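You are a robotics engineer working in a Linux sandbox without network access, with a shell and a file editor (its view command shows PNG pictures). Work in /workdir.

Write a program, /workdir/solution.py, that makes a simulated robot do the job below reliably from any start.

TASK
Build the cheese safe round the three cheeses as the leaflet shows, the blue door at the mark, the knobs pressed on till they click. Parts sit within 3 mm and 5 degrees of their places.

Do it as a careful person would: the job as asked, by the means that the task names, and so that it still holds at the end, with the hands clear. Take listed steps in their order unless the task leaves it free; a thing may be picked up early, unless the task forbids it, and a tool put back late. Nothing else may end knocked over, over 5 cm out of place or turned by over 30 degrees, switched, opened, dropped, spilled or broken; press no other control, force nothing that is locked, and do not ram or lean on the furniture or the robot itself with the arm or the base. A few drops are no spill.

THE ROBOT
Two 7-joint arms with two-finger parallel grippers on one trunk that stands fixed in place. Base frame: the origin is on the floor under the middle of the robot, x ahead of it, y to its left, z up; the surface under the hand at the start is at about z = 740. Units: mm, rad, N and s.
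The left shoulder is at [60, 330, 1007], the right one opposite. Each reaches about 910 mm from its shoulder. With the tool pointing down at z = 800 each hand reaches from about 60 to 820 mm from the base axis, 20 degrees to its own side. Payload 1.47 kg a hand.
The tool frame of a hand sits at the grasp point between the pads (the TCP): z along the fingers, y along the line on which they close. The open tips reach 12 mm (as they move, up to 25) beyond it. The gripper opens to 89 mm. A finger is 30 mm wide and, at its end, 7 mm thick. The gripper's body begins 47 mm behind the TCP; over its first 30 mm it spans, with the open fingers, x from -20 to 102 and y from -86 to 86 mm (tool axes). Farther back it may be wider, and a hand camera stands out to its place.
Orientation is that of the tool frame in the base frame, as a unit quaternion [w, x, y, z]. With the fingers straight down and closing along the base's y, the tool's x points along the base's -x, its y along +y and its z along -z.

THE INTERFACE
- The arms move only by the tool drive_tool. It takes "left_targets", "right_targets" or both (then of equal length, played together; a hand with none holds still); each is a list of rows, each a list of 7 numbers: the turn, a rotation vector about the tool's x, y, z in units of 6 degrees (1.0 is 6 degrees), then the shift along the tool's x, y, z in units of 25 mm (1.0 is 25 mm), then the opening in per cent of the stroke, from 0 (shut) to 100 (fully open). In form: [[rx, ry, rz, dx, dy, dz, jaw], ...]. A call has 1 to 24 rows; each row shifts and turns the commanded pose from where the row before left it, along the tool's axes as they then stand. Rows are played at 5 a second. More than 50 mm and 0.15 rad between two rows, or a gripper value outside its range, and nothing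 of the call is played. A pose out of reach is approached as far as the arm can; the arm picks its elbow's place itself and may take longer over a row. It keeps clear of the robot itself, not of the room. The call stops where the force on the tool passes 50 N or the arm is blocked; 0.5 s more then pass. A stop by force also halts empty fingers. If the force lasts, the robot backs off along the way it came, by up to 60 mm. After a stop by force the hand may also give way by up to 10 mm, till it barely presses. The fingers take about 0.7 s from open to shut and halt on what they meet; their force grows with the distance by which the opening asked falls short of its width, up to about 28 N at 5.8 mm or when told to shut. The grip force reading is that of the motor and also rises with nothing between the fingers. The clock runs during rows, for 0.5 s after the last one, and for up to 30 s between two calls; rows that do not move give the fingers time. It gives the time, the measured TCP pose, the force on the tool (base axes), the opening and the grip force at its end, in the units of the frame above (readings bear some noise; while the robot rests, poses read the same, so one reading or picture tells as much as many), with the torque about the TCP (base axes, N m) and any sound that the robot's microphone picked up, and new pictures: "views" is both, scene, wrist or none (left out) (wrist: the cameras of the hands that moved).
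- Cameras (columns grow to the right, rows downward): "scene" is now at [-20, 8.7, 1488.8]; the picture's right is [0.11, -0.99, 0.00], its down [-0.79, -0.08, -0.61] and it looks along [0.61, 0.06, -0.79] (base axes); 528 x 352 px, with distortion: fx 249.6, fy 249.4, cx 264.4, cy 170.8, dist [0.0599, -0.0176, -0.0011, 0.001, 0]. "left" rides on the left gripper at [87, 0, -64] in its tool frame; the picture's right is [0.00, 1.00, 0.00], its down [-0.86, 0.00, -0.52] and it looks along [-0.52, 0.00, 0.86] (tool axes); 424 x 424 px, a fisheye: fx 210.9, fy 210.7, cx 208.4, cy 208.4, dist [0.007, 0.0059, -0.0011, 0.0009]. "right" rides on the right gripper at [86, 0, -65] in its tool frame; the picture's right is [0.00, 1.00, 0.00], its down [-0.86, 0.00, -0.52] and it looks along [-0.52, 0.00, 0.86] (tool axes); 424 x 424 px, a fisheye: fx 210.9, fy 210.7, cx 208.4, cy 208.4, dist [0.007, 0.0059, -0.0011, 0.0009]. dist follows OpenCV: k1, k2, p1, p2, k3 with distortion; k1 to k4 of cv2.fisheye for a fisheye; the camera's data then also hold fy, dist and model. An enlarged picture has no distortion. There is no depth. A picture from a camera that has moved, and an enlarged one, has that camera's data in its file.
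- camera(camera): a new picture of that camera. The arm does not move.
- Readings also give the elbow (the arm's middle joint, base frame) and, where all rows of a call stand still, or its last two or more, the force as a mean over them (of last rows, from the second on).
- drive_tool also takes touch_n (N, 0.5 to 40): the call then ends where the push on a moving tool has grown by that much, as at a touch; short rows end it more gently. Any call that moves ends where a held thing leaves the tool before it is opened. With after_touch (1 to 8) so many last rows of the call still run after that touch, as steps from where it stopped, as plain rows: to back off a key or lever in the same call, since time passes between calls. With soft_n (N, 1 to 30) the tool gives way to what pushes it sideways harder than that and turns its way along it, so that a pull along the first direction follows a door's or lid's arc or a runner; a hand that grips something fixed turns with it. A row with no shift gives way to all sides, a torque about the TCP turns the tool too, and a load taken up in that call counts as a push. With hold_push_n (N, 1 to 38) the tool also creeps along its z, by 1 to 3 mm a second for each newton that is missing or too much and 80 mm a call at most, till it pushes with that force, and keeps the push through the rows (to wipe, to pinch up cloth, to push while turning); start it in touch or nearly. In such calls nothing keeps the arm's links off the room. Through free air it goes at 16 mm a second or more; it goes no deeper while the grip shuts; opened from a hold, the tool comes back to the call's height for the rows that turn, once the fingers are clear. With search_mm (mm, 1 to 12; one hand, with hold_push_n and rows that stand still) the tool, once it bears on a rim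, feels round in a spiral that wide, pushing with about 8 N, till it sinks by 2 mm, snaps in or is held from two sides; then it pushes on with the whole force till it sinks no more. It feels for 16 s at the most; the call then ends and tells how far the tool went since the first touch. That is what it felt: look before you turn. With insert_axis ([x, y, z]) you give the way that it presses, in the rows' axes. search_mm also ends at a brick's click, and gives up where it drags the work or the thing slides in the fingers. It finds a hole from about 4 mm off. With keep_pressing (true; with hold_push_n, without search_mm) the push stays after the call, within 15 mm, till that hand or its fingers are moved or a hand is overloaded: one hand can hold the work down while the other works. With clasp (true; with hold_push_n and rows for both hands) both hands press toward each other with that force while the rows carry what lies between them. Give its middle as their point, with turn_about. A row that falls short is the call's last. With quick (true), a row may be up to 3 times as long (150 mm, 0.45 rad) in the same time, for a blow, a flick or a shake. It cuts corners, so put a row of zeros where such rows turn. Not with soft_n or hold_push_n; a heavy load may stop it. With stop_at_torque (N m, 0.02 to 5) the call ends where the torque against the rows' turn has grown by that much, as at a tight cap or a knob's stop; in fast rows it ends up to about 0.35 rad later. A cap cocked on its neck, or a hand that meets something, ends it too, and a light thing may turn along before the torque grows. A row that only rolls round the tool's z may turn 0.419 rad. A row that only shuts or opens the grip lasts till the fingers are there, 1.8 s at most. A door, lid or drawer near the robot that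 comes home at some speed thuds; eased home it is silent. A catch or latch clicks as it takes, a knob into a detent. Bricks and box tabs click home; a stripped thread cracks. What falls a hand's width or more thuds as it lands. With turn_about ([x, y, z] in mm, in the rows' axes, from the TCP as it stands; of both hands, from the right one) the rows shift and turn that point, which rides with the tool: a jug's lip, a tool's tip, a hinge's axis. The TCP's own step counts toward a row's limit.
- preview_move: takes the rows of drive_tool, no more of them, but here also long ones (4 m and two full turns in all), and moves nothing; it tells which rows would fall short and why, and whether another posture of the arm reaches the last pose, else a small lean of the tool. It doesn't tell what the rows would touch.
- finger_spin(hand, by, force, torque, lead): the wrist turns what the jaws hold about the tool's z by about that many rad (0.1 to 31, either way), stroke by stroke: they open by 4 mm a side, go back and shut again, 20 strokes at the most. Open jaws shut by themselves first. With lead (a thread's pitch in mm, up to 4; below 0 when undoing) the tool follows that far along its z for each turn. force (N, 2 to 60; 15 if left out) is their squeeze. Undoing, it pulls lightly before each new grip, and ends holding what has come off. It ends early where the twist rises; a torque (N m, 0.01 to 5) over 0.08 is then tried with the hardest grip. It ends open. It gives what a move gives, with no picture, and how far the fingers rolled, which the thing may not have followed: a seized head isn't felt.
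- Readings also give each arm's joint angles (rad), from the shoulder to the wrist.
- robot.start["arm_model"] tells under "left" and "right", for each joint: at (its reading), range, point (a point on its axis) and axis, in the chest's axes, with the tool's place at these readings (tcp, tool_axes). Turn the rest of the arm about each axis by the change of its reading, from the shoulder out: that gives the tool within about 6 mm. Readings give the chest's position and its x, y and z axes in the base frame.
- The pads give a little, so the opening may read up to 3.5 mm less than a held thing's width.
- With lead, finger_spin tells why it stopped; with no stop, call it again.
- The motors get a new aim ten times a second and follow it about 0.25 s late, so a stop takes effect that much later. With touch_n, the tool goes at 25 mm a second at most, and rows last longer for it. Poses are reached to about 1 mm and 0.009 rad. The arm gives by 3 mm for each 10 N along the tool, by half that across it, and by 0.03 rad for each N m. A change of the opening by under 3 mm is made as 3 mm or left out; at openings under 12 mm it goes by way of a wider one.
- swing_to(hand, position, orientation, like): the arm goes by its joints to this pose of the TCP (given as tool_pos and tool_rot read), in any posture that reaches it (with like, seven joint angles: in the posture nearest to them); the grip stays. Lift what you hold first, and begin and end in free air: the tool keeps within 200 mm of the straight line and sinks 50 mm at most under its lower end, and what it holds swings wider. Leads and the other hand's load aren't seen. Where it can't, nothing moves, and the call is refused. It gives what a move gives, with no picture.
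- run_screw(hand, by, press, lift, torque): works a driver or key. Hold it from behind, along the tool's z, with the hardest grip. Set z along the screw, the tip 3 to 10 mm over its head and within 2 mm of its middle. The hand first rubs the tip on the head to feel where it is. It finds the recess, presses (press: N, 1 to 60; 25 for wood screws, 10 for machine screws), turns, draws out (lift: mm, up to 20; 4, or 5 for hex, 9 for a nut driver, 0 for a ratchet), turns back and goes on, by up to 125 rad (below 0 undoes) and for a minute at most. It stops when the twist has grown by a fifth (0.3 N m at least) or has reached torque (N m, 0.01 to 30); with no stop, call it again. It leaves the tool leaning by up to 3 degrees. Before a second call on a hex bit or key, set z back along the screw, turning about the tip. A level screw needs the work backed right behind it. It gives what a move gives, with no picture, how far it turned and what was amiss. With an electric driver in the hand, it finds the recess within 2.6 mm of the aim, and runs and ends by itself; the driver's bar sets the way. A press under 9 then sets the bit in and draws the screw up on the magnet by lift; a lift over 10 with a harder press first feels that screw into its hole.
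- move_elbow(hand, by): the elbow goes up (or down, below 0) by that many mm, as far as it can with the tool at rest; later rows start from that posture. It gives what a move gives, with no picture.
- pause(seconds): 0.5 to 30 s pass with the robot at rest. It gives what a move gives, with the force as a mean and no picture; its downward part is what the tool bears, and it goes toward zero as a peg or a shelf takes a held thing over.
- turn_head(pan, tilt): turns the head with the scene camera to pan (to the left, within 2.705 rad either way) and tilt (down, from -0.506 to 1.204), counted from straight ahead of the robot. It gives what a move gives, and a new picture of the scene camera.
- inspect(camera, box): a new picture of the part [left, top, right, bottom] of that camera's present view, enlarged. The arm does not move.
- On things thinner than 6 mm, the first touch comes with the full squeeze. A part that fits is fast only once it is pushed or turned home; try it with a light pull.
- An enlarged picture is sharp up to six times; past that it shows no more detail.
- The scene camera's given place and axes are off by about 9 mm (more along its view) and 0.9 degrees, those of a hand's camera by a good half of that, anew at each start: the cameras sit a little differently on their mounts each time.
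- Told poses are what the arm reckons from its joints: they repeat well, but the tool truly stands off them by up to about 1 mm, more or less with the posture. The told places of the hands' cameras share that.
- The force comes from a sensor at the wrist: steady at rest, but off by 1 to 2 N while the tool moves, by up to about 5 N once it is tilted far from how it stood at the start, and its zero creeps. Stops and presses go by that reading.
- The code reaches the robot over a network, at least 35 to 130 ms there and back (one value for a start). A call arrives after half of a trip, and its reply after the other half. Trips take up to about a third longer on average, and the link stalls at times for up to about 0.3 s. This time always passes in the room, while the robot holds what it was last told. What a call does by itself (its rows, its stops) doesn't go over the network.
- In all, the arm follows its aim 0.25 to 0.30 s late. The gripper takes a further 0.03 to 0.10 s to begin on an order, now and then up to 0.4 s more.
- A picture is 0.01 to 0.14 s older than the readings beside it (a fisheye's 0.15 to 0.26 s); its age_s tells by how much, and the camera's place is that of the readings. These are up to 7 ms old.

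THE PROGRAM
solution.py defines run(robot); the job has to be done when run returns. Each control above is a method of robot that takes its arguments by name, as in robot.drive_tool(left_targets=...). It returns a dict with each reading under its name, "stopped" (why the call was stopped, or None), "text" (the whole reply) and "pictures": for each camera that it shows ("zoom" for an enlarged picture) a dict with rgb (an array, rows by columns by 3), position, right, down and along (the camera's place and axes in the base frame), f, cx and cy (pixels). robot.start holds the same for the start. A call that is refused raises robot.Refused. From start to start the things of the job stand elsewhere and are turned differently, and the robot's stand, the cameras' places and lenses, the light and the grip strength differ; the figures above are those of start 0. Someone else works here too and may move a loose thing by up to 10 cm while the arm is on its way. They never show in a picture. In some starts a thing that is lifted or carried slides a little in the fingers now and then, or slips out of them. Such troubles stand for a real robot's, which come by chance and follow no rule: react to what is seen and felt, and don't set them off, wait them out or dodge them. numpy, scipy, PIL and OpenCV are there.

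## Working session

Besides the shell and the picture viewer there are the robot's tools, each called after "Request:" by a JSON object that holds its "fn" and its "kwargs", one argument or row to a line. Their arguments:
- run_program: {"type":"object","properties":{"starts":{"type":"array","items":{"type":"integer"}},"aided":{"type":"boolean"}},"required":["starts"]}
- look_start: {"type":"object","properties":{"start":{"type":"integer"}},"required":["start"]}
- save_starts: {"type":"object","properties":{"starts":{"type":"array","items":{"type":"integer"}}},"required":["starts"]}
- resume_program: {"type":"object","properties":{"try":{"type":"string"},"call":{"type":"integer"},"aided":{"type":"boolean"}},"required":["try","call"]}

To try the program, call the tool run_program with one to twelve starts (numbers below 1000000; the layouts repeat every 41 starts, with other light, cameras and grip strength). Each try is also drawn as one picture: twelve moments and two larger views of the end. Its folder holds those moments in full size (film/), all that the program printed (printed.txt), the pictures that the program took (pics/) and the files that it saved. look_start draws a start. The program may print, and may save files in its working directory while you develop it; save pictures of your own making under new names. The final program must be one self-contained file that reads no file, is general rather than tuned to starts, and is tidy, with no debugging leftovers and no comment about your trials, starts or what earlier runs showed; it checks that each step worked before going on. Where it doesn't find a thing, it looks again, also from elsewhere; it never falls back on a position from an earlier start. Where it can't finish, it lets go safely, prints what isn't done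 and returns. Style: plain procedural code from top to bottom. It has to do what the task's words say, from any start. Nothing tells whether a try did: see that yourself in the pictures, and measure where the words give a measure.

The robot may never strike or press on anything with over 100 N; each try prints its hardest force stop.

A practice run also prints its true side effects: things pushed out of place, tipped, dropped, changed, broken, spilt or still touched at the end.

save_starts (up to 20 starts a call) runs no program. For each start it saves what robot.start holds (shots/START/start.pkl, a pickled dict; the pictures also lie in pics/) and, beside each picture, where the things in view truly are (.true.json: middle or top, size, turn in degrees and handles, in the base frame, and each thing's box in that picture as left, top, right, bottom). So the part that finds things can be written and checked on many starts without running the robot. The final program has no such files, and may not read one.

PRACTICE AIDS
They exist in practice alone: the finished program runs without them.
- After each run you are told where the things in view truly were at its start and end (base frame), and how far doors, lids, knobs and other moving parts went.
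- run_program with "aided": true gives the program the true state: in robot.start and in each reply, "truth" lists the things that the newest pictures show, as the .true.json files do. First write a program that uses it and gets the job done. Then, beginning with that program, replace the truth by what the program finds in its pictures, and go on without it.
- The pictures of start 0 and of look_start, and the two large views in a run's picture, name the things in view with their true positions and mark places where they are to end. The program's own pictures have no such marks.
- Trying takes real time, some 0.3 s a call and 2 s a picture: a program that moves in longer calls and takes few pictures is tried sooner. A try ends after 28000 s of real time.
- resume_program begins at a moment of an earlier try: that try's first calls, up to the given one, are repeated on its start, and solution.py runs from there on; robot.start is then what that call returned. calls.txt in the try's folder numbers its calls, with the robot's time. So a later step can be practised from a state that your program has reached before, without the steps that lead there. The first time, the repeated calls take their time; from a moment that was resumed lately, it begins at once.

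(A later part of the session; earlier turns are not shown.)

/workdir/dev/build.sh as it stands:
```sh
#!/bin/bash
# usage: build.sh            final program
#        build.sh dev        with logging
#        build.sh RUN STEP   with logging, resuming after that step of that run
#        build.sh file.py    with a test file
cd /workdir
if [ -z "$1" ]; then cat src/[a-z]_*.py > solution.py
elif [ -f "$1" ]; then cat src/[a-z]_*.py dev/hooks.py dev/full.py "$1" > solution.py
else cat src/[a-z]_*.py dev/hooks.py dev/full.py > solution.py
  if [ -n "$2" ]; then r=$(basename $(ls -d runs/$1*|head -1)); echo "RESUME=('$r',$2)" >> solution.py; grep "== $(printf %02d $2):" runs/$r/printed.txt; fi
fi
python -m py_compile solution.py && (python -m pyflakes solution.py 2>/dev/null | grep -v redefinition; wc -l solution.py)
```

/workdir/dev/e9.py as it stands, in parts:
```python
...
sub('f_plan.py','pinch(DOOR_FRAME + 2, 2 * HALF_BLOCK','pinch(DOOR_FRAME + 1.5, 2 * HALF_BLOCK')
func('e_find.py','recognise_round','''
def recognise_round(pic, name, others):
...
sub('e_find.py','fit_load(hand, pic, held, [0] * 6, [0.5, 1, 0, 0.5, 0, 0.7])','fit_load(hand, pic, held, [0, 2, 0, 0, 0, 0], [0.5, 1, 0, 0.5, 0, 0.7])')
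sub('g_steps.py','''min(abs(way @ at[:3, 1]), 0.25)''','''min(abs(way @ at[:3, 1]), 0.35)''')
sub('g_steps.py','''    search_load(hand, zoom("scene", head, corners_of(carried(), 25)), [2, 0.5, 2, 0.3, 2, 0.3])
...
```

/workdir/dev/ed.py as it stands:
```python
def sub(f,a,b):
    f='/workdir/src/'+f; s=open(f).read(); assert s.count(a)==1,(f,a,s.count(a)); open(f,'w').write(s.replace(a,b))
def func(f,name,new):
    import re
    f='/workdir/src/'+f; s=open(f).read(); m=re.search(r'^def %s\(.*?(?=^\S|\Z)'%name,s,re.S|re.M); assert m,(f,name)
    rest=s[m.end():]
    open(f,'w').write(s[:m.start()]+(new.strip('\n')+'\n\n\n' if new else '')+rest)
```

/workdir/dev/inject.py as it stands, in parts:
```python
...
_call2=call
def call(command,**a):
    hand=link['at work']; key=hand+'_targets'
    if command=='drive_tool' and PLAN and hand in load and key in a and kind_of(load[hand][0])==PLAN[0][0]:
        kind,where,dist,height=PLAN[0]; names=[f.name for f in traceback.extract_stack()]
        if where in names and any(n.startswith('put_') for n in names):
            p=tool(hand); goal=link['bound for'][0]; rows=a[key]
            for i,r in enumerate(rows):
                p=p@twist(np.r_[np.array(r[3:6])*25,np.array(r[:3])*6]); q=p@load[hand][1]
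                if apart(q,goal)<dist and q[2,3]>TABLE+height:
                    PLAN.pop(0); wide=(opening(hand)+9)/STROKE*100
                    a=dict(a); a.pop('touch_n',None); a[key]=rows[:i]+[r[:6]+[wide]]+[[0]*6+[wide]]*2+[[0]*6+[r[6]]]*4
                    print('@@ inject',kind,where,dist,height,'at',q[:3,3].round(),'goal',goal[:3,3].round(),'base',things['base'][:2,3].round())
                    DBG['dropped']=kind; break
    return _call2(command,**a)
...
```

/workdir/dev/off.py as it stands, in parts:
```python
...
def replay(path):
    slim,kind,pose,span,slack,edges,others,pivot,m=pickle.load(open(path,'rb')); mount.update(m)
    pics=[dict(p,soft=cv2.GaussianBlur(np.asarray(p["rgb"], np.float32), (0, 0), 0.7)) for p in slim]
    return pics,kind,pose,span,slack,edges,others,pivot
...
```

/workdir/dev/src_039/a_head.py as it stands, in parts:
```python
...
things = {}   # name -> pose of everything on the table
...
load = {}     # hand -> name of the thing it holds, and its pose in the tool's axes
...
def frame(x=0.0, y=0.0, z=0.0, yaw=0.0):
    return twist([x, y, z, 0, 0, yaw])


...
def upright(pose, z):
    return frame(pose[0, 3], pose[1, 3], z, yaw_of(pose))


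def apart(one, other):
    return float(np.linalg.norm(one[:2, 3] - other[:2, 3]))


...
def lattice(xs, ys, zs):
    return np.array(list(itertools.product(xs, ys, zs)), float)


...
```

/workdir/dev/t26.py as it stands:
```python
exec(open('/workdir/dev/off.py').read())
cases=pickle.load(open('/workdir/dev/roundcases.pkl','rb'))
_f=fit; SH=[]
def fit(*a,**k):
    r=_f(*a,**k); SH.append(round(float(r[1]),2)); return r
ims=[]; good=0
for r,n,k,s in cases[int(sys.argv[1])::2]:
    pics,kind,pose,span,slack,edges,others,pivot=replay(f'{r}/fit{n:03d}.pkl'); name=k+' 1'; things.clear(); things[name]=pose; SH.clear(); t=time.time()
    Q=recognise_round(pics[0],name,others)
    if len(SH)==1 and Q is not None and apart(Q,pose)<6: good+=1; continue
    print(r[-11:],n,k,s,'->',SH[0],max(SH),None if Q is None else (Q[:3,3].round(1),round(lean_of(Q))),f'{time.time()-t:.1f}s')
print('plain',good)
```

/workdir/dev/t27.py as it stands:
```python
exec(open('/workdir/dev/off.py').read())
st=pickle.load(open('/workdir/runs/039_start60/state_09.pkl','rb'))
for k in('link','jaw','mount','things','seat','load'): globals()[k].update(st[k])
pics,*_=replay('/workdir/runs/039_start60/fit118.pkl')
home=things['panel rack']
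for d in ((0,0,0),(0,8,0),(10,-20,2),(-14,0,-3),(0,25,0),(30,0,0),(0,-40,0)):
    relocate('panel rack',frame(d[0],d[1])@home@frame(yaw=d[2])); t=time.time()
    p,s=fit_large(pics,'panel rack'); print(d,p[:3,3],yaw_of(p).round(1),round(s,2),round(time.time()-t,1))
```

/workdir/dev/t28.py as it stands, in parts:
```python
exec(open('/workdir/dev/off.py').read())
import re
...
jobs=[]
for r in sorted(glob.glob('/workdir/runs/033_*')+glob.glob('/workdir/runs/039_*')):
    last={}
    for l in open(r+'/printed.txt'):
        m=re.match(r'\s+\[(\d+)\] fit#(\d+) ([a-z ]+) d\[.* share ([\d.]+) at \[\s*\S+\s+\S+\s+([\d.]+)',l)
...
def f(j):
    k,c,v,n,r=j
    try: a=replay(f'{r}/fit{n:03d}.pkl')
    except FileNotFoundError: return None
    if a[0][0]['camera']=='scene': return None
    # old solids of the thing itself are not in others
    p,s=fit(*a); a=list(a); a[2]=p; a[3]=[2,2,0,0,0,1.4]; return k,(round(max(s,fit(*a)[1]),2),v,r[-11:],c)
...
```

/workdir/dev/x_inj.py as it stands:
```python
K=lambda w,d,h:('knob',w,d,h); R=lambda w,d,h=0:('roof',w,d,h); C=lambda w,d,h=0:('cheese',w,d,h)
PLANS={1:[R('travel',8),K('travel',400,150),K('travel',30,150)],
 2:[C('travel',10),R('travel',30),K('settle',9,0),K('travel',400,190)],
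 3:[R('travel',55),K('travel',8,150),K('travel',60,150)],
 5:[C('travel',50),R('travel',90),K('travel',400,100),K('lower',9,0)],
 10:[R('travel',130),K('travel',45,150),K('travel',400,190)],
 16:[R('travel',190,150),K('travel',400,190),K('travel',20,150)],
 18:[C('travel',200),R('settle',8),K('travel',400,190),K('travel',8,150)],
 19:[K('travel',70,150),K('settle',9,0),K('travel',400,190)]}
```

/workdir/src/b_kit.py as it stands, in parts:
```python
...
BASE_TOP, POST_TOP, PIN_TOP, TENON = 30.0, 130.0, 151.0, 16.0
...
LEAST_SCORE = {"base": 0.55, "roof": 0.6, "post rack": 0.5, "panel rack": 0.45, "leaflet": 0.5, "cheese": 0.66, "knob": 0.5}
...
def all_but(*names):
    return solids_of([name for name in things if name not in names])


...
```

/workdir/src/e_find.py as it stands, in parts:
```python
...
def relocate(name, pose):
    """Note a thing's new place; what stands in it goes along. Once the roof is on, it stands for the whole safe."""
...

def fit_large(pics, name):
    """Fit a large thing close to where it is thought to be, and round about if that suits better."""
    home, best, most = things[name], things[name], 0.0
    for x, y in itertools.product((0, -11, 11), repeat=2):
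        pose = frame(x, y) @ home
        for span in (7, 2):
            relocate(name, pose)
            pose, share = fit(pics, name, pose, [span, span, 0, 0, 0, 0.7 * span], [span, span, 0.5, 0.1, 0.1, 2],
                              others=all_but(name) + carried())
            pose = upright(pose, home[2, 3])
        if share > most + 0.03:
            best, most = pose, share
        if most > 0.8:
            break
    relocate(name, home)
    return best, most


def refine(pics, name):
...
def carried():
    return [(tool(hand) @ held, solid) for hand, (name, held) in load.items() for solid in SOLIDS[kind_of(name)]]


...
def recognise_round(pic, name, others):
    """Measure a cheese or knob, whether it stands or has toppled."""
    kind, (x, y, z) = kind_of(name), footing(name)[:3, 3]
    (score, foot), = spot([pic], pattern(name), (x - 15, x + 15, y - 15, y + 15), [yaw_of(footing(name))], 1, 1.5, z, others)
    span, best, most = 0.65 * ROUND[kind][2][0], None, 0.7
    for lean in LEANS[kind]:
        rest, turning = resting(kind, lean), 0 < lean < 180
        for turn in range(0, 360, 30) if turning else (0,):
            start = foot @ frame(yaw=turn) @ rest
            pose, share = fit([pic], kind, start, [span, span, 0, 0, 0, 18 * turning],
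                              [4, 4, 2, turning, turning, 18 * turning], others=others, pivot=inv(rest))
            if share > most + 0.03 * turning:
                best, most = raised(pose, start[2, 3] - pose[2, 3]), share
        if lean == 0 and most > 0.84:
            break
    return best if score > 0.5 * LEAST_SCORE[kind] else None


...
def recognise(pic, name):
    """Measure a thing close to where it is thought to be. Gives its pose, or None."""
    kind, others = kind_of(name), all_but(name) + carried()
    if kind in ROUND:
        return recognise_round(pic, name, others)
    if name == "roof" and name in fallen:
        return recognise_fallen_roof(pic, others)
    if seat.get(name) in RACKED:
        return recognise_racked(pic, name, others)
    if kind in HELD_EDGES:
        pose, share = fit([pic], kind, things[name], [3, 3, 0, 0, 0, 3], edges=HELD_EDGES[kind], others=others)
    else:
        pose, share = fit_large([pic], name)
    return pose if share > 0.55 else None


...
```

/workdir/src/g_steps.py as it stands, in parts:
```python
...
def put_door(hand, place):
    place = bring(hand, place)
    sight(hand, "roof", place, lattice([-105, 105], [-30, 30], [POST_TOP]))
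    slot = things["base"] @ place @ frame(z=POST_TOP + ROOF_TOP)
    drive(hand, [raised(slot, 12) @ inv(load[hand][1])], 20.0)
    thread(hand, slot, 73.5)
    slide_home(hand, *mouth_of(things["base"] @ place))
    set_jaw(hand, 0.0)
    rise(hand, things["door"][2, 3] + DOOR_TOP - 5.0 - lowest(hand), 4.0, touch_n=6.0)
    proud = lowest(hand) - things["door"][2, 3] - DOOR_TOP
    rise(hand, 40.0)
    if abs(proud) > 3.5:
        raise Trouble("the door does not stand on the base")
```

```bash
cd /workdir; python - <<'E'
import sys; sys.path.insert(0,'dev')
from ed import *
func('e_find.py','fit_large','''
def fit_large(pics, name):
    """Fit a large thing where it is thought to be, and farther and farther round about if that suits better."""
    home, best, most = things[name], things[name], 0.0
    for x, y, spans in [(0, 0, (1.5,))] + [(x, y, (7, 2)) for x, y in itertools.product((0, -11, 11), repeat=2)]:
        pose = frame(x, y) @ home
        for span in spans:
            relocate(name, pose)
            pose, share = fit(pics, name, pose, [span, span, 0, 0, 0, 0.7 * span], [span, span, 0.5, 0.1, 0.1, 2],
                              others=all_but(name) + carried())
            pose = upright(pose, home[2, 3])
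        if share > most + 0.03:
            best, most = pose, share
        if most > 0.8 and len(spans) > 1:
            break
    relocate(name, home)
    return best, most
''')
sub('e_find.py','''        pose, share = fit_large([pic], name)
    return pose if share > 0.55 else None''','''        pose, share = fit_large([pic], name)
    return pose if share > 0.55 + 0.2 * (apart(pose, things[name]) > 8) else None''')
sub('e_find.py','return best if score > 0.5 * LEAST_SCORE[kind] else None','return best if score + most > 0.5 * LEAST_SCORE[kind] + 0.65 else None')
sub('g_steps.py','lattice([-105, 105], [-30, 30], [POST_TOP]))','lattice([-130, 130], [-30, 30], [POST_TOP]))')
s=open('dev/inject.py').read()
s=s.replace("a[key]=rows[:i]+[r[:6]+[wide]]+[[0]*6+[wide]]*2+[[0]*6+[r[6]]]*4","(i>15 and _call2(command,**{key:rows[:i]})); a[key]=rows[:i]*(i<=15)+[r[:6]+[wide]]+[[0]*6+[wide]]*2+[[0]*6+[r[6]]]*4")
open('dev/inject.py','w').write(s)
E
(python dev/t26.py 0 & python dev/t26.py 1; wait) | cut -c1-150; python dev/t27.py
```

```text
033_start15 51 knob 0.0 -> 0.0 0.0 None 0.5s
033_start15 196 knob 0.14 -> 0.11 0.32 None 0.8s
033_start18 44 cheese 0.07 -> 0.17 0.35 None 1.3s
033_start18 166 knob 0.0 -> 0.0 0.11 None 0.6s
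033_start18 180 knob 0.15 -> 0.27 0.32 None 0.8s
034_start15 99 knob 0.39 -> 0.54 0.92 (array([ 620.8, -291.6,  749.4]), 90) 0.8s
039_start43 80 cheese 0.12 -> 0.97 0.97 (array([546.3, 172. , 770. ]), 0) 0.2s
039_start43 134 cheese 0.13 -> 0.24 0.36 None 1.2s
039_start43 176 cheese 0.38 -> 0.47 0.75 (array([581.2, 130. , 772.7]), 7) 1.3s
039_start43 210 cheese 0.37 -> 0.51 0.77 (array([581.1, 130.2, 772.7]), 7) 1.3s
039_start43 244 cheese 0.36 -> 0.5 0.77 (array([581. , 130.3, 772.7]), 7) 1.3s
039_start43 278 cheese 0.31 -> 0.52 0.76 (array([581.3, 130. , 772.7]), 7) 1.3s
039_start43 312 cheese 0.3 -> 0.41 0.78 (array([583.6, 131.5, 772.7]), 7) 1.3s
039_start46 61 cheese 0.16 -> 1.0 1.0 (array([ 460.5, -124.7,  770. ]), 0) 0.2s
039_start46 103 cheese 0.2 -> 0.99 0.99 (array([ 460.6, -124.7,  770. ]), 0) 0.2s
039_start46 145 cheese 0.17 -> 0.98 0.98 (array([ 460.5, -124.7,  770. ]), 0) 0.2s
039_start46 187 cheese 0.13 -> 1.0 1.0 (array([ 460.4, -124.6,  770. ]), 0) 0.2s
039_start46 229 cheese 0.11 -> 1.0 1.0 (array([ 460.4, -124.6,  770. ]), 0) 0.2s
plain 85
033_start15 189 knob 0.09 -> 0.32 0.53 None 0.7s
033_start15 203 knob 0.0 -> 0.0 0.24 None 0.5s
034_start15 112 knob 0.0 -> 0.0 0.28 None 0.7s
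034_start15 144 knob 0.34 -> 0.47 0.96 (array([ 673.1, -187.8,  749.4]), 90) 0.8s
034_start15 176 knob 0.35 -> 0.55 0.98 (array([ 673.1, -187.7,  749.4]), 89) 0.8s
034_start15 208 knob 0.33 -> 0.48 0.92 (array([ 673.3, -187.8,  749.4]), 90) 0.8s
039_start43 51 cheese 0.19 -> 0.3 0.48 None 1.2s
039_start43 121 cheese 0.39 -> 0.5 0.76 (array([581. , 130.1, 772.7]), 7) 1.2s
039_start43 155 cheese 0.4 -> 0.54 0.78 (array([581.2, 130. , 772.7]), 7) 1.2s
039_start43 189 cheese 0.22 -> 0.36 0.78 (array([581. , 130. , 772.7]), 7) 1.3s
039_start43 223 cheese 0.28 -> 0.44 0.76 (array([581.1, 130.2, 772.7]), 7) 1.2s
039_start43 265 cheese 0.39 -> 0.51 0.78 (array([582.6, 131.2, 772.7]), 6) 1.2s
039_start43 299 cheese 0.41 -> 0.45 0.76 (array([581.2, 130.4, 772.7]), 7) 1.3s
039_start43 333 cheese 0.37 -> 0.41 0.76 (array([581. , 130.4, 772.7]), 7) 1.2s
039_start44 44 cheese 0.93 -> 0.97 0.97 (array([338.3, -63.3, 740. ]), 0) 0.2s
039_start46 82 cheese 0.12 -> 1.0 1.0 (array([ 460.5, -124.6,  770. ]), 0) 0.2s
039_start46 124 cheese 0.08 -> 1.0 1.0 (array([ 460.4, -124.9,  770. ]), 0) 0.2s
039_start46 166 cheese 0.2 -> 0.99 0.99 (array([ 460.4, -124.8,  770. ]), 0) 0.2s
039_start46 208 cheese 0.18 -> 1.0 1.0 (array([ 460.6, -124.8,  770. ]), 0) 0.2s
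039_start51 59 cheese 0.1 -> 0.22 0.51 None 1.2s
plain 83
(0, 0, 0) [557.99 257.31 740.  ] -93.0 0.93 0.1
(0, 8, 0) [558.   257.31 740.  ] -93.0 0.93 0.2
(10, -20, 2) [558.   257.33 740.  ] -92.9 0.93 0.5
(-14, 0, -3) [553.72 257.67 740.  ] -93.0 0.66 0.8
(0, 25, 0) [560.29 301.9  740.  ] -93.0 0.62 0.8
(30, 0, 0) [573.99 256.52 740.  ] -93.2 0.74 0.9
(0, -40, 0) [556.39 224.91 740.  ] -92.8 0.7 0.7
```

```bash
cd /workdir; cat > dev/t29.py <<'E'
exec(open('/workdir/dev/off.py').read())
import re
from multiprocessing import Pool
jobs=[]
for r in sorted(glob.glob('/workdir/runs/039_*')):
    step=0
    for l in open(r+'/printed.txt'):
        m=re.match(r'## step (\d+)',l)
        if m: step=int(m[1]); first=True
        m=re.match(r'\s+\[(\d+)\] fit#(\d+) (panel rack|post rack) d\[',l)
        if m and step>2 and first:
            first=False; jobs.append((r,step,int(m[2]),m[3]))
def f(j):
    r,step,n,k=j
    try: pics,*_=replay(f'{r}/fit{n:03d}.pkl')
    except FileNotFoundError: return None
    st=pickle.load(open(f'{r}/state_{step-1:02d}.pkl','rb')); m=dict(mount)
    for kk in('link','jaw','things','seat','load'): globals()[kk].clear(); globals()[kk].update(st[kk])
    p0,s0=fit_large(pics,k); relocate(k,p0); rng=np.random.default_rng(n); out=[]
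    for i in range(8):
        d=rng.uniform(-1,1,3)*[10,10,3]
        relocate(k,frame(d[0],d[1])@p0@frame(yaw=d[2])); p,s=fit_large(pics,k)
        if apart(p,p0)>1.2: out.append((d.round(1).tolist(),(p-p0)[:2,3].round(1).tolist(),round(s,2)))
    return r[-2:],step,k,round(s0,2),out
with Pool(2) as P:
    for x in P.imap(f,jobs):
        if x and (x[-1] or x[3]<0.85): print(x)
print(len(jobs))
E
time python dev/t29.py
```

```text
('44', 7, 'post rack', np.float64(0.97), [([-8.9, 7.5, 2.0], [0.6, 8.5], np.float64(0.83))])
('44', 10, 'panel rack', np.float64(0.84), [])
('57', 10, 'panel rack', np.float64(0.98), [([6.5, -8.7, 0.2], [12.5, 0.1], np.float64(0.62))])
('59', 6, 'post rack', np.float64(0.99), [([-9.1, 8.3, 1.3], [-3.0, 24.5], np.float64(0.92))])
('60', 6, 'post rack', np.float64(0.82), [([7.7, -5.5, 1.4], [-1.3, -6.2], np.float64(1.0)), ([3.0, -4.3, -1.3], [-1.3, -6.2], np.float64(1.0)), ([6.8, -5.7, -0.7], [-1.3, -6.2], np.float64(1.0)), ([-1.7, -3.8, -0.9], [-1.4, -6.2], np.float64(1.0)), ([4.9, -3.4, 0.3], [-1.3, -6.2], np.float64(1.0)), ([-7.5, -1.5, 1.6], [-1.3, -6.2], np.float64(1.0)), ([6.7, -3.0, -1.5], [-1.3, -6.2], np.float64(1.0))])
51
real	0m33.219s
user	1m1.645s
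sys	0m0.573s
```

```bash
cd /workdir; python - <<'E'
import sys; sys.path.insert(0,'dev')
from ed import *
func('e_find.py','fit_large','''
def fit_large(pics, name):
    """Fit a large thing where it is thought to be, and round about. Gives the best pose and its merit:
    the share of its edges that was found, less a little for lying far off."""
    home, best, most = things[name], things[name], 0.0
    for x, y, spans in [(0, 0, (1.5,))] + [(x, y, (7, 2)) for x, y in itertools.product((0, -11, 11), repeat=2)]:
        pose = frame(x, y) @ home
        for span in spans:
            relocate(name, pose)
            pose, share = fit(pics, name, pose, [span, span, 0, 0, 0, 0.7 * span], [span, span, 0.5, 0.1, 0.1, 2],
                              others=all_but(name) + carried())
            pose = upright(pose, home[2, 3])
        merit = share - 0.003 * apart(pose, home)
        if merit > most + 0.015:
            best, most = pose, merit
        if most > 0.95 and len(spans) > 1:
            break
    relocate(name, home)
    return best, most
''')
sub('e_find.py','0.55 + 0.2 * (apart(pose, things[name]) > 8)','0.55 + 0.15 * (apart(pose, things[name]) > 8)')
E
time python dev/t29.py; python dev/t27.py
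```

```text
('44', 10, 'panel rack', np.float64(0.84), [])
('57', 10, 'panel rack', np.float64(0.97), [([6.5, -8.7, 0.2], [12.5, 0.1], np.float64(0.59))])
51
(0, 0, 0) [557.99 257.31 740.  ] -93.0 0.91 0.9
(0, 8, 0) [558.   257.31 740.  ] -93.0 0.89 0.9
(10, -20, 2) [558.   257.33 740.  ] -92.9 0.88 0.9
(-14, 0, -3) [553.72 257.67 740.  ] -93.0 0.62 0.9
(0, 25, 0) [560.29 301.9  740.  ] -93.0 0.58 0.9
(30, 0, 0) [573.99 256.52 740.  ] -93.2 0.69 0.9
(0, -40, 0) [556.48 226.69 740.  ] -92.8 0.72 0.8
real	1m9.133s
user	2m11.029s
sys	0m0.211s
```

```bash
cd /workdir; cat dev/inject.py dev/x_inj.py > dev/x.py; dev/build.sh dev/x.py; rm -rf dev/src_040; cp -r src dev/src_040
```

```text
1983 solution.py
```

Request:
{"fn": "run_program", "kwargs": {
  "starts": [43,46,51,60,41,45,48,50,56,58],
  "aided": true
}}

```text
start 43: the program ran to its end; ended at 523 s after 428 calls; force stops 0; side effects: cs cheese is still touched; picture: runs/040_start43/film.png
truly, at the start (base frame, mm): cheese safe base middle [628.0, 94.0, 757.0], turned -178.0 degrees; small round cheese middle [408.0, -80.0, 758.0], turned -62.0 degrees; small round cheese middle [470.0, -286.0, 758.0], turned -104.0 degrees; small round cheese middle [420.0, -363.0, 758.0], turned -95.0 degrees; grooved post middle [420.0, 466.0, 831.0], turned -76.0 degrees; grooved post middle [435.0, 408.0, 831.0], turned -76.0 degrees; grooved post middle [449.0, 350.0, 831.0], turned 104.0 degrees; grooved post middle [464.0, 291.0, 831.0], turned 14.0 degrees; gauze panel middle [582.0, 392.0, 810.0], turned -83.0 degrees; gauze panel middle [624.0, 398.0, 810.0], turned -83.0 degrees; gauze panel middle [665.0, 403.0, 810.0], turned -83.0 degrees; sliding door panel middle [709.0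, 409.0, 829.0], turned -83.0 degrees; cheese safe roof middle [710.0, -252.0, 757.0], turned 111.0 degrees; post knob middle [412.0, 147.0, 750.0], turned -53.0 degrees; post knob middle [396.0, 81.0, 750.0], turned -168.0 degrees; post knob middle [439.0, 15.0, 750.0], turned 175.0 degrees
truly, at the end (base frame, mm): cheese safe base middle [521.0, 130.0, 757.0], turned -165.0 degrees; small round cheese middle [437.0, 91.0, 795.0], turned 160.0 degrees; small round cheese middle [470.0, -286.0, 758.0], turned -104.0 degrees; small round cheese middle [616.0, -34.0, 791.0], turned 11.0 degrees; grooved post middle [420.0, 466.0, 831.0], turned -76.0 degrees; grooved post middle [435.0, 408.0, 831.0], turned -76.0 degrees; grooved post middle [449.0, 350.0, 831.0], turned 104.0 degrees; grooved post middle [464.0, 291.0, 831.0], turned 14.0 degrees; gauze panel middle [582.0, 392.0, 810.0], turned -83.0 degrees; gauze panel middle [624.0, 398.0, 810.0], turned -83.0 degrees; gauze panel middle [665.0, 403.0, 810.0], turned -83.0 degrees; sliding door panel middle [709.0, 409.0, 829.0], turned -83.0 degrees; cheese safe roof middle [710.0, -252.0, 757.0], turned 111.0 degrees; post knob middle [613.0, -98.0, 750.0], turned -53.0 degrees; post knob middle [457.0, -181.0, 750.0], turned -169.0 degrees; post knob middle [493.0, -109.0, 750.0], turned 160.0 degrees
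.........................................................................................................................................................................................................................................................................................................................................................................................................................................................................................................................................................................................................................................................................................................................................................................................................................................................................................................................................................................................................................
.......................................................................................................................................................................................................................................................................................................................................................................................................................................................................................................................................................................................................................................................................................................................................................................................................................................................................................................................................................................................................................................
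== end 523.1 real 890 fitted 0 troubles [(104, 'the cheese slipped out of the fingers'), (121, 'the cheese is not where it was'), (205, 'the cheese is not seen in the fingers'), (215, 'the cheese is not seen in the fingers'), (252, 'the cheese does not go into its place'), (266, 'the cheese is not seen in the fingers'), (309, 'the cheese does not go into its place'), (351, 'the cheese does not go into its place'), (390, 'the cheese does not go into its place'), (428, 'the cheese does not go into its place')]

start 46: the program ran to its end; ended at 762 s after 525 calls; force stops 0; side effects: none; picture: runs/040_start46/film.png
truly, at the start (base frame, mm): cheese safe base middle [559.0, -30.0, 757.0], turned -178.0 degrees; small round cheese middle [420.0, -273.0, 758.0], turned -138.0 degrees; small round cheese middle [424.0, -412.0, 758.0], turned 21.0 degrees; small round cheese middle [518.0, -554.0, 758.0], turned -160.0 degrees; grooved post middle [411.0, 326.0, 831.0], turned -86.0 degrees; grooved post middle [416.0, 266.0, 831.0], turned -86.0 degrees; grooved post middle [420.0, 206.0, 831.0], turned 94.0 degrees; grooved post middle [425.0, 146.0, 831.0], turned 4.0 degrees; gauze panel middle [515.0, 234.0, 810.0], turned -75.0 degrees; gauze panel middle [556.0, 245.0, 810.0], turned -75.0 degrees; gauze panel middle [596.0, 256.0, 810.0], turned -75.0 degrees; sliding door panel middle [639.0, 268.0, 829.0], turned -75.0 degrees; cheese safe roof middle [623.0, -331.0, 757.0], turned -120.0 degrees; post knob middle [415.0, 63.0, 750.0], turned 110.0 degrees; post knob middle [402.0, -3.0, 750.0], turned 61.0 degrees; post knob middle [363.0, -59.0, 750.0], turned 174.0 degrees
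truly, at the end (base frame, mm): cheese safe base middle [481.0, -30.0, 757.0], turned -180.0 degrees; small round cheese middle [445.0, 0.0, 788.0], turned 156.0 degrees; small round cheese middle [481.0, -61.0, 788.0], turned 126.0 degrees; small round cheese middle [517.0, 3.0, 788.0], turned -159.0 degrees; grooved post middle [560.0, -107.0, 838.0], turned 92.0 degrees; grooved post middle [561.0, 52.0, 838.0], turned -180.0 degrees; grooved post middle [400.0, 50.0, 837.0], turned -90.0 degrees; grooved post middle [401.0, -110.0, 838.0], turned 0.0 degrees; gauze panel middle [560.0, -27.0, 835.0], turned -90.0 degrees; gauze panel middle [480.0, -109.0, 834.0], turned 1.0 degrees; gauze panel middle [400.0, -29.0, 834.0], turned -90.0 degrees; sliding door panel middle [633.0, 266.0, 829.0], turned -75.0 degrees; cheese safe roof middle [613.0, -151.0, 841.0], turned -143.0 degrees; post knob middle [612.0, -541.0, 750.0], turned 109.0 degrees; post knob middle [432.0, -204.0, 750.0], turned 29.0 degrees; post knob middle [456.0, -492.0, 750.0], turned 144.0 degrees
...........................................................................................................................................................................................................................................................................................................................................................................................................................................................................................................................................................................................................................................................................................................................................................................................................................................................................................................................................................................
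.......................................................................................................................................................................................................................................................................................................................................................................................................................................................................................................................................................................................................................................................................................................................................................................................................................................................................................................................................................................................................................................
== end 761.7 real 1095 fitted 10 troubles [(120, 'the cheese slipped out of the fingers'), (354, 'the panel hangs lower than it seemed'), (424, 'the roof slipped out of the fingers'), (439, 'no hand can take a roof to its place'), (451, 'no hand can take a roof to its place'), (463, 'no hand can take a roof to its place'), (475, 'no hand can take a roof to its place'), (487, 'no hand can take a roof to its place'), (499, 'no hand can take a roof to its place'), (511, 'no hand can take a roof to its place'), (523, 'no hand can take a roof to its place')]

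start 51: the program ran to its end; ended at 683 s after 444 calls; force stops 0; side effects: none; picture: runs/040_start51/film.png
truly, at the start (base frame, mm): cheese safe base middle [512.0, 94.0, 757.0], turned 88.0 degrees; small round cheese middle [308.0, -222.0, 758.0], turned -11.0 degrees; small round cheese middle [329.0, -385.0, 758.0], turned 94.0 degrees; small round cheese middle [439.0, -381.0, 758.0], turned 130.0 degrees; grooved post middle [400.0, 484.0, 831.0], turned -105.0 degrees; grooved post middle [384.0, 426.0, 831.0], turned -105.0 degrees; grooved post middle [368.0, 368.0, 831.0], turned 75.0 degrees; grooved post middle [353.0, 310.0, 831.0], turned -15.0 degrees; gauze panel middle [517.0, 355.0, 810.0], turned -77.0 degrees; gauze panel middle [558.0, 365.0, 810.0], turned -77.0 degrees; gauze panel middle [599.0, 375.0, 810.0], turned -77.0 degrees; sliding door panel middle [642.0, 385.0, 829.0], turned -77.0 degrees; cheese safe roof middle [481.0, -212.0, 757.0], turned -87.0 degrees; post knob middle [336.0, 81.0, 750.0], turned -175.0 degrees; post knob middle [373.0, 174.0, 750.0], turned -82.0 degrees; post knob middle [296.0, 1.0, 750.0], turned 175.0 degrees
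truly, at the end (base frame, mm): cheese safe base middle [512.0, 94.0, 757.0], turned 88.0 degrees; small round cheese middle [543.0, 56.0, 788.0], turned -13.0 degrees; small round cheese middle [481.0, 94.0, 788.0], turned 76.0 degrees; small round cheese middle [545.0, 130.0, 788.0], turned 173.0 degrees; grooved post middle [589.0, 15.0, 838.0], turned 88.0 degrees; grooved post middle [594.0, 172.0, 838.0], turned 178.0 degrees; grooved post middle [433.0, 179.0, 838.0], turned -92.0 degrees; grooved post middle [427.0, 20.0, 838.0], turned -2.0 degrees; gauze panel middle [509.0, 17.0, 834.0], turned -1.0 degrees; gauze panel middle [514.0, 175.0, 834.0], turned -3.0 degrees; gauze panel middle [430.0, 100.0, 836.0], turned -92.0 degrees; sliding door panel middle [642.0, 385.0, 829.0], turned -77.0 degrees; cheese safe roof middle [534.0, -37.0, 843.0], turned -2.0 degrees; post knob middle [334.0, 85.0, 750.0], turned -175.0 degrees; post knob middle [335.0, -48.0, 750.0], turned -81.0 degrees; post knob middle [296.0, 1.0, 750.0], turned 175.0 degrees
...................................
.......................................................................................................................................................................................................................................................................................................................................................................................................................................................................................................................................................................................................................................................................................................................................................................................................................................................................................................................................................................................................................................
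.......................................................................................................................................................................................................................................................................................................................................................................................................................................................................................................................................................................................................................................................................................................................................................................................................................................................................................................................................................................................................................................
== end 683.4 real 994 fitted 10 troubles [(343, 'the roof slipped out of the fingers'), (358, 'no hand can take a roof to its place'), (370, 'no hand can take a roof to its place'), (382, 'no hand can take a roof to its place'), (394, 'no hand can take a roof to its place'), (406, 'no hand can take a roof to its place'), (418, 'no hand can take a roof to its place'), (430, 'no hand can take a roof to its place'), (442, 'no hand can take a roof to its place')]

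start 60: the program ran to its end; ended at 867 s after 573 calls; force stops 0; side effects: none; picture: runs/040_start60/film.png
truly, at the start (base frame, mm): cheese safe base middle [573.0, 10.0, 757.0], turned -6.0 degrees; small round cheese middle [315.0, -35.0, 758.0], turned -15.0 degrees; small round cheese middle [337.0, -150.0, 758.0], turned 76.0 degrees; small round cheese middle [365.0, -378.0, 758.0], turned 65.0 degrees; grooved post middle [340.0, 492.0, 831.0], turned -102.0 degrees; grooved post middle [328.0, 434.0, 831.0], turned -102.0 degrees; grooved post middle [315.0, 375.0, 831.0], turned 78.0 degrees; grooved post middle [303.0, 316.0, 831.0], turned -12.0 degrees; gauze panel middle [495.0, 262.0, 810.0], turned -93.0 degrees; gauze panel middle [537.0, 260.0, 810.0], turned -93.0 degrees; gauze panel middle [579.0, 257.0, 810.0], turned -93.0 degrees; sliding door panel middle [623.0, 255.0, 829.0], turned -93.0 degrees; cheese safe roof middle [567.0, -287.0, 757.0], turned 95.0 degrees; post knob middle [303.0, 93.0, 750.0], turned -79.0 degrees; post knob middle [364.0, 229.0, 750.0], turned 48.0 degrees; post knob middle [382.0, -17.0, 750.0], turned -107.0 degrees
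truly, at the end (base frame, mm): cheese safe base middle [511.0, 19.0, 757.0], turned -6.0 degrees; small round cheese middle [545.0, -15.0, 788.0], turned -21.0 degrees; small round cheese middle [472.0, -7.0, 788.0], turned 60.0 degrees; grooved post middle [583.0, -68.0, 838.0], turned 84.0 degrees; grooved post middle [440.0, 107.0, 837.0], turned -95.0 degrees; grooved post middle [424.0, -52.0, 837.0], turned -5.0 degrees; gauze panel middle [590.0, 12.0, 834.0], turned -95.0 degrees; gauze panel middle [432.0, 28.0, 834.0], turned -96.0 degrees; sliding door panel middle [504.0, -60.0, 853.0], turned 174.0 degrees; cheese safe roof middle [511.0, 19.0, 917.0], turned -6.0 degrees; post knob middle [436.0, 112.0, 921.0], turned -77.0 degrees; post knob middle [419.0, -56.0, 921.0], turned 58.0 degrees; post knob middle [587.0, -72.0, 921.0], turned -89.0 degrees; post knob middle [603.0, 95.0, 921.0], turned 0.0 degrees; post holder middle [321.0, 404.0, 752.0], turned -102.0 degrees
..............................................................................................................................................................................................................................................................................................................................
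.......................................................................................................................................................................................................................................................................................................................................................................................................................................................................................................................................................................................................................................................................................................................................................................................................................................................................................................................................................................................................................................
.......................................................................................................................................................................................................................................................................................................................................................................................................................................................................................................................................................................................................................................................................................................................................................................................................................................................................................................................................................................................................................................
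== end 867.2 real 1293 fitted 16 troubles [(378, 'the knob slipped out of the fingers'), (405, 'the knob slipped out of the fingers'), (425, 'the knob slipped out of the fingers')]

start 41: the program ran to its end; ended at 904 s after 569 calls; force stops 0; side effects: none; picture: runs/040_start41/film.png
truly, at the start (base frame, mm): cheese safe base middle [722.0, -12.0, 757.0], turned 105.0 degrees; small round cheese middle [464.0, -150.0, 758.0], turned 167.0 degrees; small round cheese middle [502.0, -291.0, 758.0], turned -84.0 degrees; small round cheese middle [472.0, -370.0, 758.0], turned -168.0 degrees; grooved post middle [523.0, 276.0, 831.0], turned -91.0 degrees; grooved post middle [522.0, 216.0, 831.0], turned -91.0 degrees; grooved post middle [521.0, 156.0, 831.0], turned 89.0 degrees; grooved post middle [520.0, 96.0, 831.0], turned -1.0 degrees; gauze panel middle [688.0, 324.0, 810.0], turned -127.0 degrees; gauze panel middle [722.0, 299.0, 810.0], turned -127.0 degrees; gauze panel middle [755.0, 273.0, 810.0], turned -127.0 degrees; sliding door panel middle [790.0, 247.0, 829.0], turned -127.0 degrees; cheese safe roof middle [755.0, -371.0, 757.0], turned -164.0 degrees; post knob middle [538.0, -17.0, 750.0], turned 158.0 degrees; post knob middle [433.0, 140.0, 750.0], turned 163.0 degrees; post knob middle [539.0, -70.0, 750.0], turned 62.0 degrees
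truly, at the end (base frame, mm): cheese safe base middle [532.0, -60.0, 757.0], turned 89.0 degrees; small round cheese middle [563.0, -24.0, 788.0], turned 137.0 degrees; small round cheese middle [563.0, -96.0, 788.0], turned -84.0 degrees; small round cheese middle [501.0, -59.0, 788.0], turned 162.0 degrees; grooved post middle [451.0, -139.0, 837.0], turned 0.0 degrees; grooved post middle [453.0, 22.0, 838.0], turned -90.0 degrees; grooved post middle [611.0, -141.0, 838.0], turned 89.0 degrees; gauze panel middle [531.0, -140.0, 834.0], turned 179.0 degrees; gauze panel middle [452.0, -59.0, 834.0], turned -91.0 degrees; sliding door panel middle [611.0, -62.0, 853.0], turned 90.0 degrees; cheese safe roof middle [532.0, -60.0, 917.0], turned 89.0 degrees; post knob middle [615.0, -146.0, 921.0], turned 173.0 degrees; post knob middle [447.0, -143.0, 921.0], turned 159.0 degrees; post knob middle [449.0, 26.0, 921.0], turned 25.0 degrees; post knob middle [617.0, 23.0, 921.0], turned 177.0 degrees
....................................................................................................................................................................................................................................................................................................................................................................................................................................................................
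.......................................................................................................................................................................................................................................................................................................................................................................................................................................................................................................................................................................................................................................................................................................................................................................................................................................................................................................................................................................................................................................
.......................................................................................................................................................................................................................................................................................................................................................................................................................................................................................................................................................................................................................................................................................................................................................................................................................................................................................................................................................................................................................................
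== end 904.4 real 1372 fitted 16 troubles None

start 45: the program ran to its end; ended at 923 s after 566 calls; force stops 0; side effects: none; picture: runs/040_start45/film.png
truly, at the start (base frame, mm): cheese safe base middle [710.0, 60.0, 757.0], turned -82.0 degrees; small round cheese middle [536.0, -163.0, 758.0], turned 112.0 degrees; small round cheese middle [550.0, -266.0, 758.0], turned 65.0 degrees; small round cheese middle [518.0, -412.0, 758.0], turned 3.0 degrees; grooved post middle [532.0, 328.0, 831.0], turned -92.0 degrees; grooved post middle [530.0, 268.0, 831.0], turned -92.0 degrees; grooved post middle [527.0, 208.0, 831.0], turned 88.0 degrees; grooved post middle [525.0, 148.0, 831.0], turned -2.0 degrees; gauze panel middle [662.0, 306.0, 810.0], turned -94.0 degrees; gauze panel middle [704.0, 303.0, 810.0], turned -94.0 degrees; gauze panel middle [746.0, 300.0, 810.0], turned -94.0 degrees; sliding door panel middle [790.0, 297.0, 829.0], turned -94.0 degrees; cheese safe roof middle [722.0, -242.0, 757.0], turned -10.0 degrees; post knob middle [507.0, 28.0, 750.0], turned 169.0 degrees; post knob middle [553.0, 42.0, 750.0], turned 58.0 degrees; post knob middle [518.0, -35.0, 750.0], turned 143.0 degrees
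truly, at the end (base frame, mm): cheese safe base middle [580.0, 1.0, 757.0], turned 180.0 degrees; small round cheese middle [580.0, -31.0, 788.0], turned 128.0 degrees; small round cheese middle [544.0, 31.0, 788.0], turned 34.0 degrees; grooved post middle [660.0, 81.0, 837.0], turned 180.0 degrees; grooved post middle [499.0, -79.0, 837.0], turned 0.0 degrees; grooved post middle [499.0, 81.0, 837.0], turned -90.0 degrees; grooved post middle [660.0, -80.0, 837.0], turned 90.0 degrees; gauze panel middle [660.0, 1.0, 834.0], turned 90.0 degrees; gauze panel middle [580.0, -80.0, 834.0], turned 180.0 degrees; gauze panel middle [499.0, 1.0, 834.0], turned -90.0 degrees; sliding door panel middle [580.0, 81.0, 853.0], turned -180.0 degrees; cheese safe roof middle [579.0, 0.0, 917.0], turned 180.0 degrees; post knob middle [664.0, -84.0, 921.0], turned -145.0 degrees; post knob middle [664.0, 85.0, 921.0], turned 25.0 degrees; post knob middle [495.0, -83.0, 921.0], turned 146.0 degrees; post knob middle [495.0, 85.0, 921.0], turned 152.0 degrees
.......................................................................................................................................................................................................................................................................................................................................................................................................................
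.......................................................................................................................................................................................................................................................................................................................................................................................................................................................................................................................................................................................................................................................................................................................................................................................................................................................................................................................................................................................................................................
.......................................................................................................................................................................................................................................................................................................................................................................................................................................................................................................................................................................................................................................................................................................................................................................................................................................................................................................................................................................................................................................
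== end 923.0 real 1393 fitted 16 troubles [(318, 'the panel does not go down its grooves')]

start 48: the program ran to its end; ended at 933 s after 629 calls; force stops 0; side effects: none; picture: runs/040_start48/film.png
truly, at the start (base frame, mm): cheese safe base middle [659.0, 78.0, 757.0], turned -139.0 degrees; small round cheese middle [432.0, -143.0, 758.0], turned 122.0 degrees; small round cheese middle [477.0, -235.0, 758.0], turned -80.0 degrees; small round cheese middle [448.0, -362.0, 758.0], turned -122.0 degrees; grooved post middle [550.0, 503.0, 831.0], turned -88.0 degrees; grooved post middle [552.0, 443.0, 831.0], turned -88.0 degrees; grooved post middle [553.0, 383.0, 831.0], turned 92.0 degrees; grooved post middle [555.0, 323.0, 831.0], turned 2.0 degrees; gauze panel middle [669.0, 356.0, 810.0], turned -97.0 degrees; gauze panel middle [711.0, 350.0, 810.0], turned -97.0 degrees; gauze panel middle [752.0, 345.0, 810.0], turned -97.0 degrees; sliding door panel middle [796.0, 339.0, 829.0], turned -97.0 degrees; cheese safe roof middle [666.0, -281.0, 757.0], turned 29.0 degrees; post knob middle [482.0, 95.0, 750.0], turned -178.0 degrees; post knob middle [463.0, 131.0, 750.0], turned 7.0 degrees; post knob middle [464.0, 50.0, 750.0], turned -134.0 degrees
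truly, at the end (base frame, mm): cheese safe base middle [539.0, 71.0, 757.0], turned -90.0 degrees; small round cheese middle [571.0, 72.0, 788.0], turned 122.0 degrees; small round cheese middle [508.0, 34.0, 788.0], turned -79.0 degrees; small round cheese middle [507.0, 107.0, 788.0], turned -47.0 degrees; grooved post middle [620.0, -9.0, 837.0], turned 90.0 degrees; grooved post middle [619.0, 151.0, 837.0], turned -180.0 degrees; grooved post middle [459.0, 150.0, 837.0], turned -90.0 degrees; grooved post middle [460.0, -9.0, 837.0], turned 1.0 degrees; gauze panel middle [619.0, 70.0, 834.0], turned -90.0 degrees; gauze panel middle [539.0, -9.0, 834.0], turned 0.0 degrees; gauze panel middle [872.0, 457.0, 759.0], turned -119.0 degrees; sliding door panel middle [791.0, 338.0, 829.0], turned -97.0 degrees; cheese safe roof middle [666.0, -281.0, 757.0], turned 29.0 degrees; post knob middle [577.0, -120.0, 750.0], turned 122.0 degrees; post knob middle [517.0, -420.0, 750.0], turned -9.0 degrees; post knob middle [565.0, -479.0, 750.0], turned -149.0 degrees
.............................................................
.......................................................................................................................................................................................................................................................................................................................................................................................................................................................................................................................................................................................................................................................................................................................................................................................................................................................................................................................................................................................................................................
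.......................................................................................................................................................................................................................................................................................................................................................................................................................................................................................................................................................................................................................................................................................................................................................................................................................................................................................................................................................................................................................................
== end 932.9 real 1374 fitted 9 troubles [(384, 'the panel does not go down its grooves'), (408, 'the panel does not go down its grooves'), (502, 'the panel does not go down its grooves'), (521, 'the panel does not go down its grooves'), (554, 'the panel is not where it was'), (572, 'the panel is not where it was'), (590, 'the panel is not where it was'), (608, 'the panel is not where it was'), (626, 'the panel is not where it was')]

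start 50: the program ran to its end; ended at 393 s after 249 calls; force stops 0; side effects: none; picture: runs/040_start50/film.png
truly, at the start (base frame, mm): cheese safe base middle [733.0, -3.0, 757.0], turned 41.0 degrees; small round cheese middle [462.0, -101.0, 758.0], turned -40.0 degrees; small round cheese middle [541.0, -326.0, 758.0], turned -147.0 degrees; small round cheese middle [654.0, -511.0, 758.0], turned -124.0 degrees; grooved post middle [561.0, 382.0, 831.0], turned -96.0 degrees; grooved post middle [554.0, 323.0, 831.0], turned -96.0 degrees; grooved post middle [547.0, 263.0, 831.0], turned 84.0 degrees; grooved post middle [540.0, 203.0, 831.0], turned -6.0 degrees; gauze panel middle [656.0, 321.0, 810.0], turned -108.0 degrees; gauze panel middle [696.0, 308.0, 810.0], turned -108.0 degrees; gauze panel middle [736.0, 295.0, 810.0], turned -108.0 degrees; sliding door panel middle [778.0, 281.0, 829.0], turned -108.0 degrees; cheese safe roof middle [729.0, -335.0, 757.0], turned -5.0 degrees; post knob middle [493.0, -36.0, 750.0], turned -147.0 degrees; post knob middle [512.0, 132.0, 750.0], turned 36.0 degrees; post knob middle [554.0, 39.0, 750.0], turned 16.0 degrees
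truly, at the end (base frame, mm): cheese safe base middle [599.0, 10.0, 757.0], turned 74.0 degrees; small round cheese middle [620.0, -34.0, 788.0], turned -40.0 degrees; small round cheese middle [640.0, 37.0, 788.0], turned -147.0 degrees; small round cheese middle [568.0, 18.0, 788.0], turned -155.0 degrees; grooved post middle [561.0, 382.0, 831.0], turned -96.0 degrees; grooved post middle [554.0, 323.0, 831.0], turned -96.0 degrees; grooved post middle [547.0, 263.0, 831.0], turned 84.0 degrees; grooved post middle [540.0, 203.0, 831.0], turned -6.0 degrees; gauze panel middle [656.0, 321.0, 810.0], turned -108.0 degrees; gauze panel middle [696.0, 308.0, 810.0], turned -108.0 degrees; gauze panel middle [736.0, 295.0, 810.0], turned -108.0 degrees; sliding door panel middle [778.0, 281.0, 829.0], turned -108.0 degrees; cheese safe roof middle [729.0, -335.0, 757.0], turned -5.0 degrees; post knob middle [552.0, -252.0, 750.0], turned -145.0 degrees; post knob middle [553.0, -479.0, 750.0], turned -38.0 degrees; post knob middle [552.0, -552.0, 750.0], turned 18.0 degrees
...................................
.......................................................................................................................................................................................................................................................................................................................................................................................................................................................................................................................................................................................................................................................................................................................................................................................................................................................................................................................................................................................................................................
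.......................................................................................................................................................................................................................................................................................................................................................................................................................................................................................................................................................................................................................................................................................................................................................................................................................................................................................................................................................................................................................................
== end 393.0 real 663 fitted 3 troubles [(175, 'no hand can take a post to its place'), (184, 'no hand can take a post to its place'), (193, 'no hand can take a post to its place'), (202, 'no hand can take a post to its place'), (211, 'no hand can take a post to its place'), (220, 'no hand can take a post to its place'), (229, 'no hand can take a post to its place'), (238, 'no hand can take a post to its place'), (247, 'no hand can take a post to its place')]

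start 56: the program ran to its end; ended at 1355 s after 855 calls; force stops 0; side effects: none; picture: runs/040_start56/film.png
truly, at the start (base frame, mm): cheese safe base middle [636.0, 17.0, 757.0], turned -78.0 degrees; small round cheese middle [406.0, -188.0, 758.0], turned 128.0 degrees; small round cheese middle [413.0, -325.0, 758.0], turned 91.0 degrees; small round cheese middle [366.0, -429.0, 758.0], turned -128.0 degrees; grooved post middle [467.0, 396.0, 831.0], turned -97.0 degrees; grooved post middle [460.0, 337.0, 831.0], turned -97.0 degrees; grooved post middle [453.0, 277.0, 831.0], turned 83.0 degrees; grooved post middle [446.0, 217.0, 831.0], turned -7.0 degrees; gauze panel middle [558.0, 303.0, 810.0], turned -97.0 degrees; gauze panel middle [600.0, 298.0, 810.0], turned -97.0 degrees; gauze panel middle [641.0, 292.0, 810.0], turned -97.0 degrees; sliding door panel middle [685.0, 287.0, 829.0], turned -97.0 degrees; cheese safe roof middle [590.0, -313.0, 757.0], turned 4.0 degrees; post knob middle [450.0, 15.0, 750.0], turned 146.0 degrees; post knob middle [477.0, 125.0, 750.0], turned -62.0 degrees; post knob middle [408.0, 98.0, 750.0], turned 148.0 degrees
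truly, at the end (base frame, mm): cheese safe base middle [529.0, 40.0, 757.0], turned -78.0 degrees; small round cheese middle [561.0, 47.0, 788.0], turned 125.0 degrees; small round cheese middle [507.0, -2.0, 788.0], turned 91.0 degrees; small round cheese middle [492.0, 69.0, 788.0], turned -176.0 degrees; grooved post middle [624.0, -22.0, 837.0], turned 102.0 degrees; grooved post middle [591.0, 135.0, 838.0], turned -168.0 degrees; grooved post middle [435.0, 102.0, 837.0], turned -78.0 degrees; grooved post middle [467.0, -55.0, 838.0], turned 12.0 degrees; gauze panel middle [546.0, -39.0, 834.0], turned 12.0 degrees; gauze panel middle [514.0, 118.0, 834.0], turned -168.0 degrees; sliding door panel middle [680.0, 287.0, 829.0], turned -97.0 degrees; cheese safe roof middle [529.0, 40.0, 917.0], turned -78.0 degrees; post knob middle [629.0, -25.0, 921.0], turned -174.0 degrees; post knob middle [464.0, -59.0, 921.0], turned 178.0 degrees; post knob middle [594.0, 139.0, 921.0], turned 172.0 degrees; post holder middle [456.0, 307.0, 752.0], turned -97.0 degrees
................
.......................................................................................................................................................................................................................................................................................................................................................................................................................................................................................................................................................................................................................................................................................................................................................................................................................................................................................................................................................................................................................................
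.......................................................................................................................................................................................................................................................................................................................................................................................................................................................................................................................................................................................................................................................................................................................................................................................................................................................................................................................................................................................................................................
== end 1355.2 real 2053 fitted 14 troubles [(436, 'the knob slipped out of the fingers'), (511, 'the knob is not where it was'), (650, 'the knob does not stay in place'), (664, 'the knob is not where it was'), (692, 'the knob is not where it was'), (718, 'the knob is not where it was'), (749, 'the knob is not where it was'), (775, 'the knob is not where it was'), (801, 'the knob is not where it was'), (827, 'the knob is not where it was'), (853, 'the knob is not where it was')]

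start 58: the program ran to its end; ended at 823 s after 524 calls; force stops 0; side effects: none; picture: runs/040_start58/film.png
truly, at the start (base frame, mm): cheese safe base middle [640.0, -15.0, 757.0], turned -172.0 degrees; small round cheese middle [454.0, -26.0, 758.0], turned 45.0 degrees; small round cheese middle [420.0, -195.0, 758.0], turned -159.0 degrees; small round cheese middle [432.0, -306.0, 758.0], turned -68.0 degrees; grooved post middle [453.0, 496.0, 831.0], turned -103.0 degrees; grooved post middle [439.0, 437.0, 831.0], turned -103.0 degrees; grooved post middle [426.0, 379.0, 831.0], turned 77.0 degrees; grooved post middle [412.0, 320.0, 831.0], turned -13.0 degrees; gauze panel middle [526.0, 264.0, 810.0], turned -90.0 degrees; gauze panel middle [568.0, 264.0, 810.0], turned -90.0 degrees; gauze panel middle [610.0, 264.0, 810.0], turned -90.0 degrees; sliding door panel middle [654.0, 263.0, 829.0], turned -90.0 degrees; cheese safe roof middle [661.0, -359.0, 757.0], turned -152.0 degrees; post knob middle [433.0, 212.0, 750.0], turned -20.0 degrees; post knob middle [479.0, 162.0, 750.0], turned -6.0 degrees; post knob middle [520.0, 131.0, 750.0], turned -10.0 degrees
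truly, at the end (base frame, mm): cheese safe base middle [481.0, -31.0, 757.0], turned -180.0 degrees; small round cheese middle [481.0, -61.0, 788.0], turned 15.0 degrees; small round cheese middle [517.0, 1.0, 788.0], turned -159.0 degrees; small round cheese middle [445.0, 1.0, 788.0], turned -129.0 degrees; grooved post middle [561.0, -111.0, 837.0], turned 90.0 degrees; grooved post middle [561.0, 50.0, 837.0], turned 180.0 degrees; grooved post middle [400.0, 49.0, 837.0], turned -90.0 degrees; grooved post middle [401.0, -111.0, 837.0], turned 0.0 degrees; gauze panel middle [561.0, -30.0, 834.0], turned -90.0 degrees; gauze panel middle [482.0, -110.0, 834.0], turned 0.0 degrees; gauze panel middle [401.0, -32.0, 834.0], turned -90.0 degrees; sliding door panel middle [479.0, 49.0, 853.0], turned -180.0 degrees; cheese safe roof middle [481.0, -31.0, 917.0], turned -180.0 degrees; post knob middle [397.0, -115.0, 921.0], turned -23.0 degrees; post knob middle [565.0, -115.0, 921.0], turned -6.0 degrees; post knob middle [396.0, 53.0, 921.0], turned -98.0 degrees
....................................................................................................................................................................................................................................................................................................................................................................................................................................................................
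.......................................................................................................................................................................................................................................................................................................................................................................................................................................................................................................................................................................................................................................................................................................................................................................................................................................................................................................................................................................................................................................
.......................................................................................................................................................................................................................................................................................................................................................................................................................................................................................................................................................................................................................................................................................................................................................................................................................................................................................................................................................................................................................................
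== end 823.3 real 1252 fitted 16 troubles None
```

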